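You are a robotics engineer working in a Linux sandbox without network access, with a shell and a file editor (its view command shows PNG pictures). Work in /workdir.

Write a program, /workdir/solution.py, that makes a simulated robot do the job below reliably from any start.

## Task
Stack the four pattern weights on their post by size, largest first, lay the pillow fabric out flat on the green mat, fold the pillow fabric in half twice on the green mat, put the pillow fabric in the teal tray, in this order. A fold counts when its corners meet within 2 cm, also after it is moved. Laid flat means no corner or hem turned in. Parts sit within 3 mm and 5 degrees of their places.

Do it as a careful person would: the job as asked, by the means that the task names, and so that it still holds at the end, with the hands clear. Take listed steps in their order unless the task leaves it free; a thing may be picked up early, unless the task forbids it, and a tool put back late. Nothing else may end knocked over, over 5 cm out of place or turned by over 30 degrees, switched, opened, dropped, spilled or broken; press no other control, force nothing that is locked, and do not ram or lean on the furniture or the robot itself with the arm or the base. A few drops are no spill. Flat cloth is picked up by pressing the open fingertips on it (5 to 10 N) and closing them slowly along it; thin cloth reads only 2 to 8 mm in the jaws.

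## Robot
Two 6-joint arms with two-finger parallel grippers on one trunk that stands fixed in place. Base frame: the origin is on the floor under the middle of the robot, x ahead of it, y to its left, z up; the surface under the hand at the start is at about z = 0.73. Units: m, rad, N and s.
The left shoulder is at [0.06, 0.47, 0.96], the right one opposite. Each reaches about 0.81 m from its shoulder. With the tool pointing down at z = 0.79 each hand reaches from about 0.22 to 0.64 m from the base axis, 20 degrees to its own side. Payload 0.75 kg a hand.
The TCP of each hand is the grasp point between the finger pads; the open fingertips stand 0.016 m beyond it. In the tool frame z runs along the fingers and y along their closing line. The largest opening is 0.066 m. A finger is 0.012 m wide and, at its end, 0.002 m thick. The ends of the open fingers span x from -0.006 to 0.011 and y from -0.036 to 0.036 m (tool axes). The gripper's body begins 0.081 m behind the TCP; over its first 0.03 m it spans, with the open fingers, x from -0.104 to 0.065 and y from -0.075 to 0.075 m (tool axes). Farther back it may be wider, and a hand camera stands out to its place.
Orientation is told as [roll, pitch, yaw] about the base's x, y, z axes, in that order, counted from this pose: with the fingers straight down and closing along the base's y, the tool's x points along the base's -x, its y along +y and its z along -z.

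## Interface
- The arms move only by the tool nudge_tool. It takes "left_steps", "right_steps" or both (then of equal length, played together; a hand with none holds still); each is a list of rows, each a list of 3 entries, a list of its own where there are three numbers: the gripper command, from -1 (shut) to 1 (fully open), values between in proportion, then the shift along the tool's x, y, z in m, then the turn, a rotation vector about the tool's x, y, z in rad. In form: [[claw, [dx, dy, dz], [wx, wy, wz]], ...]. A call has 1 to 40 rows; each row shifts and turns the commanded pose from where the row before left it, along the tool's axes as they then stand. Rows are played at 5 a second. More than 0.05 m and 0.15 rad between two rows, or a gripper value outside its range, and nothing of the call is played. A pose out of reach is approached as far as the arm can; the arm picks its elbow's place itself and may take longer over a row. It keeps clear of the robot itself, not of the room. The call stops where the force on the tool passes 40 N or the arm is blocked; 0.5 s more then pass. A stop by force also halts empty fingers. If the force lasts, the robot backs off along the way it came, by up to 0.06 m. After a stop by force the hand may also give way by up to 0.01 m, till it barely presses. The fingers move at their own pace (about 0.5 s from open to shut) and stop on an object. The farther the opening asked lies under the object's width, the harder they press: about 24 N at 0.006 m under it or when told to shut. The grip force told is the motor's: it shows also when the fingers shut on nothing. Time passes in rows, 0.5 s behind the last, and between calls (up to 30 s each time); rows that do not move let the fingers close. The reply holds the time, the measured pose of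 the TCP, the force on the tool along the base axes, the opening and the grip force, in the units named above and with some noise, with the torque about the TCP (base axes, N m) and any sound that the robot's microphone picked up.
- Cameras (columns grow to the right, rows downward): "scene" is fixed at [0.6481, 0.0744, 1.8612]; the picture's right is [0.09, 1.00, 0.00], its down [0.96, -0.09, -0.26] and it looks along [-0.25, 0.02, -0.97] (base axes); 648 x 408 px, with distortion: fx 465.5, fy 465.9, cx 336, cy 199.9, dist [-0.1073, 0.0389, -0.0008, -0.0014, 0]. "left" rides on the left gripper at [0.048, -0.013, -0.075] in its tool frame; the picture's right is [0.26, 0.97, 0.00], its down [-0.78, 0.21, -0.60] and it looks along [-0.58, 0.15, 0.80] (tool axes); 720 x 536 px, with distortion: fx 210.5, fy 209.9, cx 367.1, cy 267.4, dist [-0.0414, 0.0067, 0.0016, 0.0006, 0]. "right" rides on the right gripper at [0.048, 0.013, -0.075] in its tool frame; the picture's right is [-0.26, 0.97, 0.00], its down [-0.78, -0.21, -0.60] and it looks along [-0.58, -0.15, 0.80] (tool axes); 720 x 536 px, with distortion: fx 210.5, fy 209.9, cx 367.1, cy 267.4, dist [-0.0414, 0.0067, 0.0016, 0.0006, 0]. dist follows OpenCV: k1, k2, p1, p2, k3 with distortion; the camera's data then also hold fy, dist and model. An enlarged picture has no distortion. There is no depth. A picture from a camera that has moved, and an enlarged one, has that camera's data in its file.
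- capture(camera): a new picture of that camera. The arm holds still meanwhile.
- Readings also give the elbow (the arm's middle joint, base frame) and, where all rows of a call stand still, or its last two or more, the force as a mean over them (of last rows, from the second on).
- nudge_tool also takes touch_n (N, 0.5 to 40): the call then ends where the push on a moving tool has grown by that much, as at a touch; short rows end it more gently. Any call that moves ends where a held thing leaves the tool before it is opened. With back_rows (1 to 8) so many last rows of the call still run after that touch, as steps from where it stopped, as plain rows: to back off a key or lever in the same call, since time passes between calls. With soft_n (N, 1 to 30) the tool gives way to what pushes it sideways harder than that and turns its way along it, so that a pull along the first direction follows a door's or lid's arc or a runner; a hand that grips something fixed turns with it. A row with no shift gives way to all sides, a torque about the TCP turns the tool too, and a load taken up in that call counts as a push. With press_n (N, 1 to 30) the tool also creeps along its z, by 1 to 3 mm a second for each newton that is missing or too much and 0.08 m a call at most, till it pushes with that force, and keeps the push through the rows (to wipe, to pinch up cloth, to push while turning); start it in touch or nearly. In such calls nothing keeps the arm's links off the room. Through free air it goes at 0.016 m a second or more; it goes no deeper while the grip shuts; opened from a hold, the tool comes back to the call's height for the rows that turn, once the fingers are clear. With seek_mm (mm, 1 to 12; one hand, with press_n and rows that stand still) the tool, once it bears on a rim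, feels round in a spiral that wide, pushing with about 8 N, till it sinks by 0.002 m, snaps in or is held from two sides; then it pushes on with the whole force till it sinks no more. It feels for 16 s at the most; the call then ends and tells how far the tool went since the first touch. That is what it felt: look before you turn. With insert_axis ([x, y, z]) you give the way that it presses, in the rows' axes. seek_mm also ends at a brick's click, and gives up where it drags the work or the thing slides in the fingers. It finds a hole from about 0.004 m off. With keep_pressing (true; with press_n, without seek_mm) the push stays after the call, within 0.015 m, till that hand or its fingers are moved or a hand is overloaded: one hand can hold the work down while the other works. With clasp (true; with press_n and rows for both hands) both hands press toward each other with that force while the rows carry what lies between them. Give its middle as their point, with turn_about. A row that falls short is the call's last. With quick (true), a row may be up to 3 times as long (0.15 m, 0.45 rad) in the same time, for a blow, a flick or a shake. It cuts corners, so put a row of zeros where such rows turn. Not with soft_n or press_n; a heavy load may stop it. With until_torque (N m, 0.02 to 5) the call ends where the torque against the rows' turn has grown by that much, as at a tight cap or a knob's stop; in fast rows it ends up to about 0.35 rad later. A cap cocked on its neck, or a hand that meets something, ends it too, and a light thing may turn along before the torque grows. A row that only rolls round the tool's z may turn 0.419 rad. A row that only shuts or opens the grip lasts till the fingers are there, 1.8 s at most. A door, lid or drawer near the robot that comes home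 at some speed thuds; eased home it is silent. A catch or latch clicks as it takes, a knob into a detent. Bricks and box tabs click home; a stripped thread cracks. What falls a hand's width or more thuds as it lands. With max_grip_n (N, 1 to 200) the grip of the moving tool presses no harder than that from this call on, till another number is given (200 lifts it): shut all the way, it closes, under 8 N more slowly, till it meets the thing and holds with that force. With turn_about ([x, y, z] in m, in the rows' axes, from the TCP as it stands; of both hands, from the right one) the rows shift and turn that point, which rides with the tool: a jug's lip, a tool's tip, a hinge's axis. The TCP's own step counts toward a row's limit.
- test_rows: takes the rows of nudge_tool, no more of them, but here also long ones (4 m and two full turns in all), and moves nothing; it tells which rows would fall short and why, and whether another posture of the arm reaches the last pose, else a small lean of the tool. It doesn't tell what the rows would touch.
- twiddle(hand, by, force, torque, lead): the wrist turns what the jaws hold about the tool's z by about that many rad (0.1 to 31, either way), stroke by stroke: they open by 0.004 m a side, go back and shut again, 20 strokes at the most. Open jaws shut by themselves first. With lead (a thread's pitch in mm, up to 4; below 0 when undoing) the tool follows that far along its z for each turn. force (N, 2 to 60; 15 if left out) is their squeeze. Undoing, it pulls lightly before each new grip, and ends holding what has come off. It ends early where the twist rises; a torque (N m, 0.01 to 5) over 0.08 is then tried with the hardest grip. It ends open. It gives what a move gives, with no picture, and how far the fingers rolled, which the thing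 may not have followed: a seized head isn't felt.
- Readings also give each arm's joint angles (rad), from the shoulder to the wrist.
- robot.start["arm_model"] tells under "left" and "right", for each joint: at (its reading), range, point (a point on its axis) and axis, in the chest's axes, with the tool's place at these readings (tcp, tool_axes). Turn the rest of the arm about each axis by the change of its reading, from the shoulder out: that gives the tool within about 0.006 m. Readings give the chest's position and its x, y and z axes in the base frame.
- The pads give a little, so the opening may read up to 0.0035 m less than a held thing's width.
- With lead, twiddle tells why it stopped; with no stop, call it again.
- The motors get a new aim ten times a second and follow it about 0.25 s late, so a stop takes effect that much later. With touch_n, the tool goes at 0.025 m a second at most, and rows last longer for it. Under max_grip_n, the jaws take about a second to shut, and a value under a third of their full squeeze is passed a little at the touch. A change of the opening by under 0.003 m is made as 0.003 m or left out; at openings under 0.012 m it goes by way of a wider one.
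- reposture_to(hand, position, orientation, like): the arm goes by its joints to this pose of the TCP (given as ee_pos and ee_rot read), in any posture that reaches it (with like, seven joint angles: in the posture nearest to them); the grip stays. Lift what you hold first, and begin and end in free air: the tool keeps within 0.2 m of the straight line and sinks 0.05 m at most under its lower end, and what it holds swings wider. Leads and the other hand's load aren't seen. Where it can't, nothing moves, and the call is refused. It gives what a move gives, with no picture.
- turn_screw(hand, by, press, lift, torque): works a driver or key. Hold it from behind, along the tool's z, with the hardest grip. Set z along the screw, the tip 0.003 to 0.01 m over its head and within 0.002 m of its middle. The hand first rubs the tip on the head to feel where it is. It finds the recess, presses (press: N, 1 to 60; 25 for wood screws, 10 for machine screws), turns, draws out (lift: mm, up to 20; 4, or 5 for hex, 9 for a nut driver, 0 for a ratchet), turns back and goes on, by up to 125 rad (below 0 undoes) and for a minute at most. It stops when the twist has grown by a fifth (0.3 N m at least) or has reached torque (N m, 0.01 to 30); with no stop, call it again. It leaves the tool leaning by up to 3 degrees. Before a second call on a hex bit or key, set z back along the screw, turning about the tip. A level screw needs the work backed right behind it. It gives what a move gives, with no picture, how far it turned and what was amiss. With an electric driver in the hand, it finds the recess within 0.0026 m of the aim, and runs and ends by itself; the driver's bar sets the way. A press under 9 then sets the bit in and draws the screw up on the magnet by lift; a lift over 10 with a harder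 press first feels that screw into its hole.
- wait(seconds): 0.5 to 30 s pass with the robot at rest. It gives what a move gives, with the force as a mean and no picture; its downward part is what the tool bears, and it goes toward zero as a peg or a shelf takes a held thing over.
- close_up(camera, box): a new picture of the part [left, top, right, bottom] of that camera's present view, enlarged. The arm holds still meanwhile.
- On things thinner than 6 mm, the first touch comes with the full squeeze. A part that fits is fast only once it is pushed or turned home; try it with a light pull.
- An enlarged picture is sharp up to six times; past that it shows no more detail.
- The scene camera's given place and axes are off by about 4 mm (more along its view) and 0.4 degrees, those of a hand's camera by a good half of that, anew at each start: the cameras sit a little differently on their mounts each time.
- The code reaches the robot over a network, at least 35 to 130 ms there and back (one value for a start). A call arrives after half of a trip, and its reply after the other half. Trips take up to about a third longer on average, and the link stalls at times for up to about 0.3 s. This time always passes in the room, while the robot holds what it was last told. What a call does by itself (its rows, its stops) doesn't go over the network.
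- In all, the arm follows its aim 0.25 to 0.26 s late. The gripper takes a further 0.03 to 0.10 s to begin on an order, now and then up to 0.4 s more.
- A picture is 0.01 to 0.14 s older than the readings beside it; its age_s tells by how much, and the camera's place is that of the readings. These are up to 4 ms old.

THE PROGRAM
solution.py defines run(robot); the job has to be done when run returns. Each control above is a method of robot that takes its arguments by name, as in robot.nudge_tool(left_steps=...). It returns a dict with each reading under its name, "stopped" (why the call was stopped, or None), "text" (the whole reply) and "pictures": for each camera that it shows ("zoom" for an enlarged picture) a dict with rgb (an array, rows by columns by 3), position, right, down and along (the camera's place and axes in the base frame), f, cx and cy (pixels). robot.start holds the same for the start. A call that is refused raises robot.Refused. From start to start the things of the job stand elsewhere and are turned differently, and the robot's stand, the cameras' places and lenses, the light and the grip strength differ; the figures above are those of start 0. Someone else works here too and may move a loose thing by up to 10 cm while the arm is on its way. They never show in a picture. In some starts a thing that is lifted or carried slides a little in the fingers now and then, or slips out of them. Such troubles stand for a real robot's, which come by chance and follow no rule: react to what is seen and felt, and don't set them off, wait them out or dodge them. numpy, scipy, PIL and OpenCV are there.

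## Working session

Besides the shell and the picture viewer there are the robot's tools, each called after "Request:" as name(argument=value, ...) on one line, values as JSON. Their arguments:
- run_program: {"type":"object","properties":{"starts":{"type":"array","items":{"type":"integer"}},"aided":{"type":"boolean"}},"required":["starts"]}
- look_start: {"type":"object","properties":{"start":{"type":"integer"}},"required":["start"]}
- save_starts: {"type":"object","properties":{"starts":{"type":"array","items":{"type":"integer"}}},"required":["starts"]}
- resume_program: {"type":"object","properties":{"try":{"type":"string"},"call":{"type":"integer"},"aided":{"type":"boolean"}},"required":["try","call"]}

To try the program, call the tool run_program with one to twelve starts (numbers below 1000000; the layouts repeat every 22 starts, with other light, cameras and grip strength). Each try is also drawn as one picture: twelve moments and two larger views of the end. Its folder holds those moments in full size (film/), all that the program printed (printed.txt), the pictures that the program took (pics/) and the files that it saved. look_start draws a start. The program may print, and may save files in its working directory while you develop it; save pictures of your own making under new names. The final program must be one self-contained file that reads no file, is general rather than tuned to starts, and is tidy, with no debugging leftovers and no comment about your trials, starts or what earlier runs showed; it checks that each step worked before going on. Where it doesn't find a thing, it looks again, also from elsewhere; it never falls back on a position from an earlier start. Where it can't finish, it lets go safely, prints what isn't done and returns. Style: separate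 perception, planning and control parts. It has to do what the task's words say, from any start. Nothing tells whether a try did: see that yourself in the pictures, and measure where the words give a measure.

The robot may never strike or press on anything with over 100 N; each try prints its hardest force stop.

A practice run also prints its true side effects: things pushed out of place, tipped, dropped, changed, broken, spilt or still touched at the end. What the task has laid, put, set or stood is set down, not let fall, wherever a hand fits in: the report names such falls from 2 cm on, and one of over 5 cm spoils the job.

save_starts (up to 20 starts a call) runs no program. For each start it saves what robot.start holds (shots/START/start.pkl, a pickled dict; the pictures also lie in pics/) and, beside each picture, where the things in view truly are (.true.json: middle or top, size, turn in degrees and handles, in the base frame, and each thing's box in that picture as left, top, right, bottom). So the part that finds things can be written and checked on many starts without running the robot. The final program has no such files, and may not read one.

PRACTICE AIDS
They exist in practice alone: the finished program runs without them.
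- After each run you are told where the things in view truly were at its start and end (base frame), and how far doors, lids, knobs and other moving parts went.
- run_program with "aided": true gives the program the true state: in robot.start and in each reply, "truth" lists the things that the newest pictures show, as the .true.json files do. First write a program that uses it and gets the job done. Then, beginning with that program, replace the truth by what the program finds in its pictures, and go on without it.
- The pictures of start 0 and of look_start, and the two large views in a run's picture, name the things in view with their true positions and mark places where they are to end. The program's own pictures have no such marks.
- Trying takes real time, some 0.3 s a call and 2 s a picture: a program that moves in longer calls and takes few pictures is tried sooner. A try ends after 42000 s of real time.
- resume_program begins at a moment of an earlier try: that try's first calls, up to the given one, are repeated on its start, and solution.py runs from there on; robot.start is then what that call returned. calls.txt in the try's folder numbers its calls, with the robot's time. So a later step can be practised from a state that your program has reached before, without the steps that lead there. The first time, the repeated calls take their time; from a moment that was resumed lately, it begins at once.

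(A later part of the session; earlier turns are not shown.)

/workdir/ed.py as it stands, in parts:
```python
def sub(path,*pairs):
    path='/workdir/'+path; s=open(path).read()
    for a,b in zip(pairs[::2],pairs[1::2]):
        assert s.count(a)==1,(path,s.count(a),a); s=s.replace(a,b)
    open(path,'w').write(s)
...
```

```bash
cd /workdir && cat src/80_fold.py
```

```text
def centre_on_crease(rig, grips):
    """Look from just above the grips, and tell them as shifted onto the fabric's middle line."""
    rig.move({hand: raised(grip, 0.02) for hand, grip in grips.items()}, rest=1)
    centred = {}
    for hand, grip in grips.items():
        across = unit(grip.axes[:2, 1])
        centred[hand] = shifted(grip, across * (mirror_line(rig.hand_view(hand), grip.point, across) or 0.0))
    return centred


def try_pleats(rig, grips, pleat, follow, lenient=()):
    """Gather pleats, while the hands follow the closing fingers by some shift.

    Jaws that have not got all layers cleanly let them out again; tells these hands. The lenient ones keep a bunched pleat."""
    if not press_down(rig, grips, pleat.push):
        raise Mishap("a hand was stopped on its way")
    for hand in grips:
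        if rig.push(hand) > 20:
            log('NOTE ease', hand, rig.push(hand))  #dev
            rig.move({hand: raised(rig.goal(hand), 0.0012)})
    closed = close_along(rig, grips, follow, pleat.grip)
    rig.move({hand: raised(shifted(grip, follow), 0.012) for hand, grip in grips.items()}, speed=0.05, rest=2)
    for h in grips: log('PINCHED', h, rig.opening(h)); rig.hand_view(h)  #dev
    thinnest, thickest = pleat.thickness
    failed = [hand for hand in grips if not (closed and thinnest < rig.opening(hand) < (np.inf if hand in lenient else thickest))]
    if failed:
        press_down(rig, {hand: shifted(grips[hand], follow) for hand in failed})
        close_along(rig, failed, -follow, pleat.width)
        rig.move({hand: raised(grips[hand], 0.03) for hand in failed}, speed=0.1)
    return failed


def take_pleats(rig, grips, pleat, steps, follow=np.zeros(2), lenient=()):
    """Get a clean pleat in both hands, going aside by some steps if need be; tells the grips."""
    grips, failed = dict(grips), HANDS
    for count, step in enumerate((np.zeros(2), *steps)):
        grips.update({hand: shifted(grips[hand], step) for hand in failed})
        failed = try_pleats(rig, {hand: grips[hand] for hand in failed}, pleat, follow, lenient if count < len(steps) else HANDS)
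        if not failed:
            return {hand: shifted(grip, follow) for hand, grip in grips.items()}
    raise Mishap("the jaws get no clean hold of all layers")


def check_fold(seen, size):
    cg('FOLD'); log('NOTE size', ss(1000 * (np.sort(seen.box.size) - size)), round(seen.area / size.prod(), 3))  #dev
    if np.abs(np.sort(seen.box.size) - size).max() > 0.04:
        raise Mishap("the fabric's corners do not meet")
    return seen


def fold_lengthwise(rig, table, seen):
    """Lift the flat fabric by its middle line, so that its halves hang together, and trail it down as a strip."""
    grips, ahead = plan_crease_grips(rig.arms, table, seen), seen.box.axes[:, 0]
    if not travel(rig, grips, CREASE_PLEAT.width):
        raise Mishap("a hand was stopped on its way")
    grips = take_pleats(rig, centre_on_crease(rig, grips), CREASE_PLEAT, np.outer((0.004, -0.008, 0.006, -0.004), leftward(ahead)))
    for paths in plan_trail(grips, ahead):
        lead(rig, paths, speed=0.12, rest=2)
        if rig.goal("left").point[2] > 0.85: [rig.hand_view(h) for h in HANDS]; log('HANG'); fab()  #dev
    unscoop(rig, HANDS, -ahead, 0.03)
    return check_fold(look_afresh(rig, table), STRIP_SIZE)


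def turn_strip(rig, table, seen, figure):
    """Turn the strip so that the end at which its lower layer stands out is the near one: that layer will go round
    the outside of the next fold. Tells on which side the strip then is open, and how far the layer stands out."""
    end = lower_layers_end(seen, figure)
    if end is None:
        raise Mishap("the fabric's corners do not meet")
    swivel(rig, plan_strip_turn(rig.arms, table, seen.box, end[0]), STROKING_JAWS)
    two(end[0])  #dev
    return end


def press_end(rig, hand, corner):
    """Tip the packet's uppermost end forward: the grip has left a kink in it."""
    *approach, end = plan_end_press(rig.arms[hand], corner)
    travel(rig, {hand: approach[0]}, STROKING_JAWS)
    rig.move({hand: approach}, speed=0.08)
    press_down(rig, {hand: end}, 10.0)
    lift_off(rig, [hand])


def push_onto_mat(rig, table):
    """See that the strip's near end lies on the mat, at whose edge a fingertip would catch; tells its silhouette."""
    seen = check_fold(look_afresh(rig, table), STRIP_SIZE)
    depth = min(table.mat.depth(corner.place) for corner in seen.hem(-1).values())
    log('NOTE depth', round(1000 * depth))  #dev
    if depth > 0.007:
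        return seen
    ahead = seen.box.axes[:, 0]
    stroke(rig, table, {HANDS[int(seen.middle[1] < 0)]: (seen.middle + 0.02 * ahead, (0.016 - depth) * ahead)}, 7.5)
    return check_fold(look_afresh(rig, table), STRIP_SIZE)


def fold_crosswise(rig, table, side, overhang):
    """Take the strip's near end, draw the strip within reach by it, and lay it on the far end."""
    grips, ahead = plan_end_grips(push_onto_mat(rig, table), side)
    if not travel(rig, grips, END_PLEAT.width):
        raise Mishap("a hand was stopped on its way")
    relate()  #dev
    # The loose corners would not be caught so well a second time.
    grips = take_pleats(rig, grips, END_PLEAT, np.outer((-0.005, -0.004, 0.006), ahead), END_PLEAT.width / 2 * ahead, [side])
    middle = (grips["left"].point + grips["right"].point)[:2] / 2
    back = max(0.225, table.mat.corners[:, 0].min() - 0.075) - middle[0]
    lead(rig, plan_end_carry(rig.arms, table, grips, middle, ahead, [(0.0, 0.03, 0.3), (back, 0.19, 0.3)]), speed=0.1, rest=2)
    corner, middle = plan_end_place(look_at_fabric(rig, table), {hand: rig.goal(hand).point for hand in HANDS}, side,
                                    overhang, rig.opening(OTHER[side]))

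    def lay(stations, **options):
        lead(rig, plan_end_carry(rig.arms, table, grips, middle, -corner.axes[0], stations), **options)
        shot(rig, side)  #dev

    log('NOTE end', ss(1000 * middle))  #dev
    lay([(-0.215, 0.17, 0.3), (-0.13, 0.14, 0.3), (-0.062, 0.06, 0.3), (-0.049, 0.024, 0.3)], speed=0.08, rest=1)
    # The rear fingers draw back to let the end spring open; it falls forward as the front ones leave.
    lay([(-0.072, 0.028, 0.0)], speed=0.014, jaws=dict.fromkeys(HANDS, 0.05), rest=1)
    lay([(-0.045, 0.03, 0.0), (-0.02, 0.07, 0.0)], speed=0.05)
    park(rig, [OTHER[side]])
    press_end(rig, side, corner)
    seen = check_fold(look_afresh(rig, table), PACKET_SIZE)
    insets = (outermost_corners(seen.rim, corner) - corner.place) @ corner.axes.T
    log('NOTE beyond', ss(1000 * insets), ss(1000 * (TC() - corner.place) @ corner.axes.T) if Spy.truth else '')  #dev
    if length(np.minimum(insets - LOWEST_CORNER, 0)).max() > CORNERS_MEET + 0.001:
        raise Mishap("the strip's end has fallen beyond the other one")
    return seen


def turn_packet(rig, table, seen):
    swivel(rig, {"left": plan_packet_turn(rig.arms["left"], table, seen.box)}, FULL_OPENING)


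def corner_gap(rig, table, hand, corner, figure):
    """Measure a packet's loose corner. Tells the uppermost layer's, how far that lies behind the one that is farthest
    along and how high it is, and the widest gap between the corners."""
    views, floor = [], table.floor_at(corner.place + 0.05 * corner.axes.sum(0))
    for pose in plan_corner_looks(corner):
        travel(rig, {hand: pose}, FULL_OPENING, rest=1)
        views.append(rig.hand_view(hand, above(corner.place + list(product((-0.025, 0.15), (-0.025, 0.07))) @ corner.axes)))
    uppermost, outermost = uppermost_corner(views, corner, figure), corners_in(views[0], corner, floor)
    if uppermost is None or outermost is None:
        raise Mishap("the packet's corners do not lie open on each other")
    corners, (*behind, height) = np.vstack([uppermost, outermost]), uppermost - outermost[0]
    note_gap(corner, corners)  #dev
    return corner._replace(place=uppermost[:2]), behind @ corner.axes[0], height, length(corners[:, None] - corners).max()


def uncurl(rig, table, hand, corner):
    """Bend the kink behind a corner the other way: raise a ridge there between the fingertips, and draw it flat again."""
    pose = over_corner(corner, (0.024, 0.008), table.floor_at(corner.place + 0.05 * corner.axes.sum(0)) + 0.004)
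    if has_room(table, pose, 0.043) and travel(rig, {hand: pose}, 0.04):
        if press_down(rig, {hand: pose}, 6.0):
            for opening in (0.019, 0.043):
                rig.set_jaws({hand: opening}, rows=4)
        lift_off(rig, [hand])


def even_corners(rig, table, side, figure, kinked=False):
    """Draw the packet's uppermost corner forward and lay it down, till it meets the others; tells the silhouette."""
    tugs = uncurls = 0
    while True:
        seen = check_fold(look_afresh(rig, table), PACKET_SIZE)
        corner = loose_corner(seen, side)
        uppermost, behind, height, gap = corner_gap(rig, table, "right", corner, figure)
        if tugs < 3 and behind > 0.004 + 0.003 * tugs:
            tugs += 1
            rub(rig, "right", -(behind + 0.012) * corner.axes[0], plan_tug(seen, corner), 3.0)
        elif uncurls < kinked + (height > 0.009):
            uncurls += 1
            uncurl(rig, table, "right", uppermost)
        elif gap > CORNERS_MEET:
            raise Mishap("the fabric's corners do not meet")
        else:
            return seen


def take_packet(rig, table, seen, side, figure):
    """Scoop up the packet's closed end. The finger that bears on it holds still, or it would drag the upper half along."""
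    for width in PACKET_PLEAT.width + np.array([0.0, 0.003, -0.003, 0.006]):
        grips = {"left": plan_scoop(rig.arms["left"], table, seen, side, width)}
        park(rig, ["right"])
        travel(rig, grips, width)
        if not try_pleats(rig, grips, PACKET_PLEAT._replace(width=width), -width / 2 * seen.box.axes[:, 1]):
            return
        seen = even_corners(rig, table, side, figure)
    raise Mishap("the jaws get no clean hold of all layers")


def put_in_tray(rig, table, side):
    """Draw the held packet over the tray's wall, so that its layers stay lying on each other."""
    survey(rig, table)
    tray = table.vessels["teal tray"].outline
    lead(rig, {"left": plan_tray_entry(tray, side)}, speed=0.08, rest=1)
    unscoop(rig, ["left"], tray.axes[:, 1], 0.036)


def settle_in_tray(rig, table, side, figure):
    """See that the packet lies within the tray with its corners together; a corner that stands up is laid down."""
    for spare in (2, 1, 0):
        seen = check_fold(look_afresh(rig, table), PACKET_SIZE)
        log('NOTE in', round(1000 * table.vessels["teal tray"].outline.depth(seen.rim).min()))  #dev
        if table.vessels["teal tray"].outline.depth(seen.rim).min() < -0.01:
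            raise Mishap("the packet hangs over the tray's wall")
        uppermost, behind, _, gap = corner_gap(rig, table, "left", loose_corner(seen, side), figure)
        if gap < CORNERS_MEET - 0.002 * spare:
            return
        if not spare or behind > 0.025:
            raise Mishap("the fabric's corners have parted in the tray")
        uncurl(rig, table, "left", uppermost)


def put_fabric_away(rig, table, to_do):
    """Spread the fabric, fold it and put it in the tray; after a mishap it is taken up afresh."""
    tried = []
    for spare in reversed(range(FABRIC_ROUNDS)):
        try:
            to_do[:] = STEPS[1:]
            set_down(rig, table)
            flat = spread_out(rig, table, tried)
            log('NOTE FLAT', round(Spy.t), true_slant()); draw(rig); KEEP['figure'] = flat.corner_figure()  #dev
            to_do.pop(0)
            figure = flat.corner_figure()
            side, overhang = turn_strip(rig, table, fold_lengthwise(rig, table, flat), figure)
            turn_packet(rig, table, fold_crosswise(rig, table, side, overhang))
            packet = even_corners(rig, table, side, figure, kinked=True)
            to_do.pop(0)
            take_packet(rig, table, packet, side, figure)
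            put_in_tray(rig, table, side)
            settle_in_tray(rig, table, side, figure)
            if Spy.t < KEEP.get('again', 0): continue  #dev
            to_do.pop(0)
            return
        except Mishap:
            log('NOTE MISHAP', traceback.format_exc().split('Mishap: ')[-1].strip())  #dev
            if not spare or rig.reading["t"] > PATIENCE:
                raise


def run(robot):
    rig, table, to_do = Rig(robot), None, list(STEPS)
    try:
        table = Table(calibrate(rig))
        stack_weights(rig, table)
        put_fabric_away(rig, table, to_do)
    except (StepFailed, robot.Refused) as trouble:
        print(f"Stopped, as {trouble}. Not done: {'; '.join(to_do)}.")
    try:
        set_down(rig, table)
        park(rig)
    except (StepFailed, robot.Refused) as trouble:
        print(f"The hands are not clear, as {trouble}.")
```

Request:
resume_program(try="155_start186", call=170, aided=true)

```text
start 186: the program ran to its end; ended at 266 s after 33 calls; force stops 0; side effects: none; picture: runs/163_start186/film.png
truly, at the start (base frame, m): weight post middle [0.583, -0.274, 0.772], turned 79.0 degrees; large pattern weight middle [0.467, -0.388, 0.744], turned -84.0 degrees; medium pattern weight middle [0.367, -0.329, 0.744], turned -84.0 degrees; small pattern weight middle [0.375, -0.407, 0.744], turned -84.0 degrees; tiny pattern weight middle [0.477, -0.314, 0.744], turned 145.0 degrees; pillow fabric middle [0.664, 0.413, 0.753], its own corners [[0.736, 0.513, 0.745], [0.564, 0.493, 0.739], [0.577, 0.319, 0.739], [0.778, 0.345, 0.747]], 27% lying open; green mat top [0.525, 0.025, 0.73], turned 90.0 degrees; fabric tray top [0.407, 0.382, 0.734], turned -88.0 degrees; teal tray middle [0.407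, 0.382, 0.75], turned -88.0 degrees; pattern weight tray middle [0.417, -0.363, 0.736], turned -84.0 degrees; remnant basket middle [0.665, 0.41, 0.76], turned -84.0 degrees
truly, at the end (base frame, m): weight post middle [0.583, -0.274, 0.772], turned 79.0 degrees; large pattern weight middle [0.467, -0.388, 0.744], turned -84.0 degrees; medium pattern weight middle [0.367, -0.329, 0.744], turned -84.0 degrees; small pattern weight middle [0.375, -0.407, 0.744], turned -84.0 degrees; tiny pattern weight middle [0.477, -0.314, 0.744], turned 145.0 degrees; pillow fabric middle [0.536, 0.019, 0.731], its own corners [[0.401, -0.224, 0.731], [0.355, 0.208, 0.731], [0.661, 0.255, 0.731], [0.707, -0.179, 0.732]], 100% lying open; green mat top [0.525, 0.025, 0.73], turned 90.0 degrees; fabric tray top [0.407, 0.382, 0.734], turned -88.0 degrees; pattern weight tray middle [0.417, -0.363, 0.736], turned -84.0 degrees; teal tray middle [0.407, 0.382, 0.75], turned -88.0 degrees
[178 226s 13r] NOTE rise 0 0 c0z1
[179 226s 13r] NOTE rise 1 11 c3z12
[182 233s 18r] NOTE rise 2 -1 c2z1
[183 233s 19r] NOTE rise 3 0 c1z1
[191 248s 45r] NOTE ironed 1 c3z2
[197 256s 53r] NOTE rise 0 0 c0z1
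[198 256s 54r] NOTE rise 1 0 c3z2
[201 263s 58r] NOTE rise 2 0 c2z1
[202 263s 59r] NOTE rise 3 0 c1z1
```

```bash
cd /workdir && cat src/75_fabric.py; cat src/00_head.py | head -70; cat e38.py
```

```text
def look_at_fabric(rig, table):
    """The fabric's silhouette, from an enlarged picture of wherever it lies."""
    for _ in range(3):
        extent = fabric_extent(rig.scene_view())
        if extent is not None:
            top = TopView(rig.scene_view(above(extent.grown(0.05).corners)), extent.middle,
                          length(extent.size) / 2 + 0.05, 0.001, table.floor_at(extent.middle) + 0.003)
            for patch in fabric_patches(top):
                fab(); log('   seen', round(top.area(patch), 4), Silhouette(top, patch).box)  #dev
                return Silhouette(top, patch)
    raise Mishap("the fabric is not to be seen")


def look_afresh(rig, table):
    """Take the hands out of the way and see how everything stands; tells the fabric's silhouette."""
    park(rig)
    survey(rig, table)
    return look_at_fabric(rig, table)


def take_tip(rig, table, hand, tip, bite, later):
    """Pinch a tip of the fabric after a close look at it; its middle line is to run in another direction later.

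    Tells the grip."""
    arm, swing = rig.arms[hand], wrapped(bearing(later) - bearing(tip.inward))
    pose, cost = plan_bite(arm, table, tip, bite, swing)
    if cost > 10:
        raise Mishap("a tip of the fabric is out of reach")
    if not travel(rig, {hand: pose}, bite.opening):
        raise Mishap("a hand was stopped on its way")
    if table.vessel_at(tip.place) == "basket":
        return gather(rig, hand, pose)
    tip = tip_near(rig.hand_view(hand), tip)
    closer, cost = plan_bite(arm, table, tip, bite, swing)
    log('closer', (1000 * (closer.point - pose.point)).round(), round(cost, 2))  #dev
    return grip_on(tip, pinch(rig, hand, closer if cost < 10 else pose))


def span_of(rig):
    return float(length(rig.goal("left").point - rig.goal("right").point))


def hang_from(rig, hand, place):
    """Lift the fabric clear of everything by one hand, and bring it over a place."""
    arm, start = rig.arms[hand], rig.goal(hand)
    rig.move({hand: [reaching(arm, np.maximum(start.point, above(start.point, 0.15)), facing_of(start)),
                     reaching(arm, above(arm.within(start.point, 0.58), 0.56)),
                     reaching(arm, above(arm.within(place, 0.7), 0.55))]}, speed=0.24, rest=2)


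def set_down(rig, table):
    """Lay whatever fabric the hands hold on the mat, and let go of it."""
    hands = [hand for hand in HANDS if rig.jaws[hand] <= FABRIC_GRIP]
    if len(hands) == 2:
        stations = [held_across(table.mat, -0.05, np.clip(span_of(rig), 0.22, 0.34), height) for height in (0.2, 0.02)]
        rig.move(plan_carry(rig.arms, table, {hand: facing_of(rig.goal(hand)) for hand in HANDS}, stations))
    elif hands:
        hand, = hands
        park(rig, [OTHER[hand]])
        hang_from(rig, hand, np.array([0.42, -0.15 * SIDE[hand]]))
        stations = [above(rig.goal(hand).point, 0.42)]
        stations += [above(table.mat.place((-0.05, SIDE[hand] * way)), height) for way, height in ((0.1, 0.1), (0.12, 0.02))]
        rig.move({hand: [reaching(rig.arms[hand], point) for point in stations]})
    if hands:
        let_go(rig, hands, 0.05)


def hold_out(rig, table, spot, grips, way, stations):
    """Carry the held edge of the fabric through stations, as it is to be laid down going ahead (1) or back (-1)."""
    ahead, across = spot.axes.T
    facings = {hand: heading(bearing(-way * ahead - SIDE[hand] * across) + grips[hand].skew) for hand in HANDS}
    carry(rig, table, facings, [held_across(spot, *station) for station in stations], 0.15, rest=2)
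    fab()  #dev


def sight_hanging_tip(rig, hand, twist):
    """Turn the hanging fabric, bring its lowest tip to the height of a level hand, and find it; None if it is gone."""
    arm, holder = rig.arms[hand], rig.arms[OTHER[hand]]
    top = rig.goal(OTHER[hand]).point
    region = Rectangle(top[:2], np.full(2, 0.22), bearing(arm.outward(top)))
    rig.move({hand: side_pose(arm, above(top, 0.28), 0.2)}, jaws={hand: FULL_OPENING})
    tip = hanging_tip([rig.hand_view(hand)], region._replace(size=region.size * [0, 1]), (0.01, 0.42))
    if tip is None:
        return None
    rise = min(TABLE_Z + 0.15 - tip.point[2], TABLE_Z + 0.63 - top[2])
    height = tip.point[2] + rise - TABLE_Z
    facing = heading(bearing(holder.outward(top)) + twist)
    rig.move({OTHER[hand]: reaching(holder, top + rise * UP, facing)}, rest=2)
    views = []
    for aside in (-0.13, 0.22, 0.03):
        rig.move({hand: side_pose(arm, above(top, height + 0.05), 0.15, SIDE[hand] * aside)}, rest=1)
        views.append(rig.hand_view(hand, np.concatenate([above(region.grown(-0.03).corners, height + way)
                                                         for way in (-0.05, 0.04)])))
    return hanging_tip(views, region, (max(height - 0.06, 0.08), height + 0.05))


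def take_hanging_corner(rig, hand):
    """Take the lowest corner of the fabric that hangs from the other hand, once it is turned edgeways
    to the jaws. Tells the way from grip to grip."""
    arm, holder, twist = rig.arms[hand], OTHER[hand], 0.0
    clear = side_pose(arm, above(rig.goal(holder).point, 0.28), 0.2)
    rig.swing(hand, clear)
    for tolerance in (0.55, 0.65, 0.9, 1.6, 1.6, 1.6):
        tip = sight_hanging_tip(rig, hand, twist)
        log('NOTE tip', tip_error(rig, hand, tip and tip.point))  #dev
        if tip is None:
            twist = wrapped(2 * (twist + 0.7)) / 2
            continue
        askew = wrapped(2 * (tip.plane - bearing(arm.outward(tip.point)))) / 2
        log('NOTE', round(np.degrees(askew)))  #dev
        twist = wrapped(2 * (twist - askew)) / 2 if abs(twist - askew) > 2.2 else twist - askew
        if abs(askew) > tolerance:
            continue
        grip = tip.point + HANGING_GRIP.offset[0] * UP
        rig.move({hand: [side_pose(arm, grip, back) for back in (0.09, 0.03)]})
        rig.hand_view(hand)  #dev
        rig.steer(hand, side_pose(arm, grip, -0.016))
        rig.set_jaws({hand: AIR_GRIP}, rows=3)
        log('PINCHED', hand, rig.opening(hand))  #dev
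        if rig.opening(hand) > AIR_GRIP + 0.0003:
            chord, grip = span_of(rig), grip + 0.05 * UP
            aslant = grip + (chord - 0.04) * unit([0, SIDE[holder], 1])
            rig.move({hand: side_pose(arm, grip), holder: reaching(rig.arms[holder], aslant, facing_of(rig.goal(holder)))})
            rig.swing(hand, side_pose(arm, grip + 0.02 * UP, lean=0.4))
            return chord
        rig.set_jaws({hand: FULL_OPENING})
        rig.move({hand: side_pose(arm, grip, 0.12)})
    rig.swing(hand, side_pose(arm, clear.point, lean=0.3))
    raise Mishap("no corner of the fabric hangs free")


def trail_next_corner(rig, table, spot, keepers, chord):
    """Trail the fabric away from the robot, and let go with a hand that can then take a better corner.

    Tells that hand and the corner, or None for a hidden one."""
    hand, span = OTHER[keepers[0]], np.clip(chord - 0.012, 0.24, 0.44)
    grips = {keepers[0]: HANGING_GRIP, hand: Grip(None, bearing(facing_of(rig.goal(hand))) + SIDE[hand] * np.pi / 2)}
    lane = Rectangle(np.array([0.3, spot.middle[1] / 2]), None, 0.0)
    hold_out(rig, table, lane, grips, 0, [(0.12, span - 0.01, 0.4), (0.0, span, 0.4)])
    hold_out(rig, table, lane, grips, 0, [(0.0, span, 0.37), (0.31, span, 0.09)])
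    keeper, corner = next_corner(rig.arms, table, look_at_fabric(rig, table), {hand: rig.goal(hand).point for hand in HANDS}, keepers)
    log('NOTE', round(1000 * chord), held_corners(rig), keeper[0], corner and which_corner(corner))  #dev
    hand = OTHER[keeper]
    carry(rig, table, {hand: facing_of(rig.goal(hand))}, [{hand: above(rig.goal(hand).point, 0.04)}])
    let_go(rig, [hand], 0.04)
    park(rig, [hand])
    return hand, corner


def shed(rig, table, spot, hand):
    """Stand the held hem on end under the hand that has just taken it, so that a flap that lay over it slides off."""
    carry(rig, table, {side: facing_of(rig.goal(side)) for side in HANDS},
          [{side: above(rig.goal(side).point, 0.14) for side in HANDS},
           {side: above(spot.place((-0.02, SIDE[side] * 0.06)), 0.55 if side == hand else 0.23) for side in HANDS}], rest=3)
    fab()  #dev


def unfurl(rig, table, spot, hand):
    """Open out the fabric that a hand holds by any point. The other hand takes the corner that hangs lowest,
    and one of them then takes the next corner. Till that gives them a long hem, they go on by turns."""
    grips = {}
    for _ in range(4):
        if Spy.t > KEEP.get('limit', 1e9): raise StepFailed('time')  #dev
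        hang_from(rig, hand, np.array([0.44, 0.03 * SIDE[hand]]))
        chord, grips[OTHER[hand]] = take_hanging_corner(rig, OTHER[hand]), HANGING_GRIP
        keepers = [OTHER[hand], hand] if hand in grips else [OTHER[hand]]
        hand, corner = trail_next_corner(rig, table, spot, keepers, chord)
        if corner is None:
            hand = OTHER[hand]
            continue
        grips[hand] = take_tip(rig, table, hand, corner, hem_bite(hand, -1), np.array([1.0, -SIDE[hand]]))
        shed(rig, table, spot, hand)
        seen = lay_out(rig, table, spot, grips, -1, HEM_SPAN + 0.015)
        if seen.is_spread():
            return
        if seen.depth(rig.goal(hand).point) < -0.09:
            hand = OTHER[hand]
        let_go(rig, [OTHER[hand]], 0.04)
        park(rig, [OTHER[hand]])
    raise Mishap("the fabric shows no long hem")


def trail_out(rig, table, spot, grips, way, stations):
    """Hang the fabric up by the long hem in the hands and lower it through stations."""
    carry(rig, table, {hand: facing_of(rig.goal(hand)) for hand in HANDS},
          [{hand: np.maximum(rig.goal(hand).point, above(rig.goal(hand).point, 0.14)) for hand in HANDS}])
    hold_out(rig, table, spot, grips, way, [(0.0, stations[0][1] - 0.005, 0.38), stations[0]])
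    hold_out(rig, table, spot, grips, way, stations[1:])


def lay_out(rig, table, spot, grips, way, span=HEM_SPAN):
    """Lay the fabric on its spot by the long hem in the hands, going ahead (1) or back (-1), and let go
    if it has spread. Tells its silhouette before that."""
    trail_out(rig, table, spot, grips, way, [(way * (0.14 - short), span, height) for short, height in landing(0.3, 0.024)])
    seen = look_at_fabric(rig, table)
    log('NOTE dis', round(1000 * seen.disorder(-way)), *map(which_corner, seen.hem(-way).values()))  #dev
    if seen.is_spread():
        unpinch(rig, table, grips, hem_corners(*spot.corners[list(Silhouette.HEMS[way])], way))
    return seen


def take_hem(rig, table, spot, seen, way):
    """Take the far (1) or the near (-1) hem by both its ends; tells the grips."""
    ahead, across = spot.axes.T
    grips = {}
    for hand, corner in seen.hem(way).items():
        grips[hand] = take_tip(rig, table, hand, corner, hem_bite(hand, way), -way * ahead - SIDE[hand] * across)
        if len(grips) == 1:
            rig.move({hand: shifted(rig.goal(hand), -0.03 * SIDE[hand] * across)})
    log('grips', grips)  #dev
    return grips


def flatten_corners(rig, table, seen):
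    """Find the corners that stand up, and pinch their kinks the other way; tells whether there were any."""
    standing = []
    for hand, indices in zip(HANDS, ((0, 1), (2, 3))):
        travel(rig, {hand: plan_end_look(rig.arms[hand], seen, hand)}, FULL_OPENING, rest=1)
        for index in indices:
            corner = seen.corners()[index]
            view = rig.hand_view(hand, above(Rectangle(corner.place + 0.03 * corner.inward, np.full(2, 0.15), 0.0).corners))
            log('NOTE rise', index, round(1000 * corner_rise(view, rig.scene, seen, index)), true_rise(corner))  #dev
            if corner_rise(view, rig.scene, seen, index) > 0.006:
                standing.append(index)
        park(rig, [hand])
    for index in standing:
        hand = HANDS[index < 2]
        path = plan_flattening(rig.arms[hand], table, seen, index)
        if path and travel(rig, {hand: path[0]}, KINK_SPAN):
            if rig.move({hand: path[:-1]}, speed=0.08) and press_down(rig, {hand: path[-1]}):
                for opening in (0.003, KINK_SPAN + 0.004):
                    rig.set_jaws({hand: opening}, rows=6)
            lift_off(rig, [hand])
            if Spy.truth: rig.hand_view(hand); log('NOTE ironed', index, true_rise(seen.corners()[index]))  #dev
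    return bool(standing)


def smooth(rig, table, seen):
    """Rub turned-in corners open, stretch slack lines and flatten standing corners; tells the fabric's silhouette."""
    done, flattenings = [], 0
    while seen.is_spread():
        gaps(); log('NOTE', ''.join('xo'[int(o)] for o in seen.open_corners()), round(1000 * seen.deepest_dent()), round(1000 * table.mat.depth(seen.rim).min()))  #dev
        opened = seen.open_corners()
        slack = [line for line in (*seen.HEMS.values(), *seen.DIAGONALS)
                 if line not in done and seen.shortfall(line) > 0.012 and opened[list(line)].all()]
        tucked = [index for index in range(4) if index not in done and not opened[index]]
        if seen.worst_shortfall() > 0.04 or opened.sum() < 2:
            break
        if tucked:
            done.append(tucked[0])
            plan = plan_rub(rig.arms, table, seen, tucked[0])
            log('NOTE rub', tucked[0], plan is not None)  #dev
            if plan:
                rub(rig, *plan)
        elif slack and opened.all():
            done.append(max(slack, key=seen.shortfall))
            log('NOTE stretch', *done[-1])  #dev
            stroke(rig, table, plan_stretch(seen, done[-1]))
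        elif flattenings < 2 and flatten_corners(rig, table, seen):
            done, flattenings = [], flattenings + 1
        else:
            break
        seen = look_afresh(rig, table)
    return seen


def spread_out(rig, table, tried):
    """Get the fabric to lie flat on the mat, from whatever state it is in; tells its silhouette."""
    ways = []
    for _ in range(8):
        seen, spot = smooth(rig, table, look_afresh(rig, table)), plan_spot(table)
        if table.mat.depth(seen.rim).min() > -0.003 and seen.is_flat() and plan_crease_grips(rig.arms, table, seen):
            return seen
        if Spy.t > KEEP.get('limit', 1e9): raise StepFailed('time')  #dev
        way = plan_relay(rig.arms, table, seen, ways)
        if way:
            log('NOTE relay', way)  #dev
            ways.append(way)
            if not lay_out(rig, table, spot, take_hem(rig, table, spot, seen, way), way).is_spread():
                raise Mishap("a corner has slipped out")
        else:
            hand, tip = plan_heap_grip(rig.arms, table, seen, tried)
            ways.clear()
            tried.append(tip.place)
            take_tip(rig, table, hand, tip, HEAP_BITE, tip.inward)
            unfurl(rig, table, spot, hand)
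    raise Mishap("the fabric does not lie flat")


"""Stack the pattern weights on their post, then spread, fold and put away the pillow fabric.

Parts, in order: geometry, perception (pictures to places), planning (places to
hand poses), control (hand poses to robot calls) and the job that ties them up.

All places are told in the base frame as pinned to the cutting mat: its inch grid
is the target against which the scene camera and both arms are calibrated.
"""
import re
from collections import namedtuple
from itertools import product

import cv2
import numpy as np
from scipy import ndimage
from scipy.interpolate import interp1d
from scipy.optimize import least_squares, minimize
from scipy.spatial.transform import Rotation

STEPS = ("stack the weights on their post", "lay the fabric out flat", "fold it in half twice", "put it in the teal tray")
FABRIC_ROUNDS = 24
PATIENCE = 4800.0  # the time after which no further round is begun
HANDS = ("left", "right")
OTHER = {"left": "right", "right": "left"}
SIDE = {"left": 1.0, "right": -1.0}
TABLE_Z = 0.73
GRID_PITCH = 0.0254
MAT_SIZE = np.array([0.42, 0.52])
MAT_WARMTH = -0.22  # the logarithm of its red over its blue, in white light
FULL_OPENING = 0.066
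FINGERTIP = np.array([0.003, 0.0, 0.0155])  # from the TCP, in tool axes
FABRIC_SIZE = np.array([0.31, 0.435])
STRIP_SIZE = FABRIC_SIZE * [0.5, 1]  # folded once
PACKET_SIZE = FABRIC_SIZE / 2  # folded twice
CORNERS_MEET = 0.0185  # the 2 cm that a fold may be off, less what measuring it may miss
LOWEST_CORNER = np.array([0.008, 0.005])  # the first fold hides it so far inside the next one, along and across
WEIGHT_DIAMETERS = (0.058, 0.050, 0.042, 0.034)
WEIGHT_THICKNESS = 0.014
WEIGHT_HOLE = 0.011
WEIGHT_UNDER_TIPS = 0.0025  # how far a held weight stands out below the fingertips
POST_BASE_DIAMETER = 0.09
POST_BASE_HEIGHT = 0.012
POST_HEIGHT = 0.084
TRAVEL_HEIGHT = 0.125
PINCH_PUSH = 4.5
FABRIC_GRIP = 0.002  # the opening that holds the fabric without creasing it for good
AIR_GRIP = 0.0008  # the opening that holds a single corner
STROKING_JAWS = 0.006
PLEAT_WIDTH = 0.048  # how much of a hem a pinch gathers
HEM_SPAN = 0.35  # between two hands that hold a long hem taut by its gathered ends
TOOL_DOWN = np.diag([-1.0, 1.0, -1.0])
UP = np.array([0.0, 0.0, 1.0])


class StepFailed(Exception):
    """A step of the job cannot be completed."""


class Mishap(StepFailed):
    """The fabric has not gone as meant, and has to be taken up afresh."""


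# ======================================================================== geometry

Pose = namedtuple("Pose", "point axes")


def turn(vector):
    """Rotation matrix of a rotation vector."""
    return cv2.Rodrigues(np.asarray(vector, float))[0]
def main(robot):
    rig=Rig(robot); table=Table(calibrate(rig)); KEEP.update(limit=V.get('limit',300),again=V.get('again',0),seed=V.get('seed',0)); CHOICES.update(V.get('choices',{})); P.update(V.get('P',{}))
    try:
        if V.get('weights'):
            stack_weights(rig,table); Q=np.array(Spy.truth['weight post']['centre'])
            log('NOTE W',[ss(1000*(np.array(Spy.truth[n+' pattern weight']['centre'])-[*Q[:2],0.73])) for n in ('large','medium','small','tiny')])
        put_fabric_away(rig,table,[]); log('NOTE DONE',round(Spy.t))
    except StepFailed as e: log('NOTE FAILED',e)
```

```bash
cd /workdir && python3 - <<'E'
import sys; sys.path.insert(0,'/workdir')
from ed import *
sub('src/80_fold.py',"np.array([0.0, 0.003, -0.003, 0.006])","np.array([0.0, 0.003, -0.003, 0.006, -0.006, 0.0])",
"if not spare or behind > 0.025:","if not spare or max(behind, gap - 0.004) > 0.025:")
sub('src/00_head.py',"FABRIC_ROUNDS = 24","FABRIC_ROUNDS = 60","PATIENCE = 4800.0","PATIENCE = 9000.0")
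E
cp -r src tmp/src_163; ./v.sh e38.py "dict(limit=1000,again=800)"; python3 tmp/undef.py solution.py | grep -v "unused local"
```

```text
undefined STATE in restore
undefined FIRST_FOLD in swing_test
unused globals ['halves', 'mark', 'md', 'modes', 'moved', 'polar', 'real_run', 'resumed', 'run', 'swing_test', 'top_error', 'true_obstacles', 'variant']
unused methods []
```

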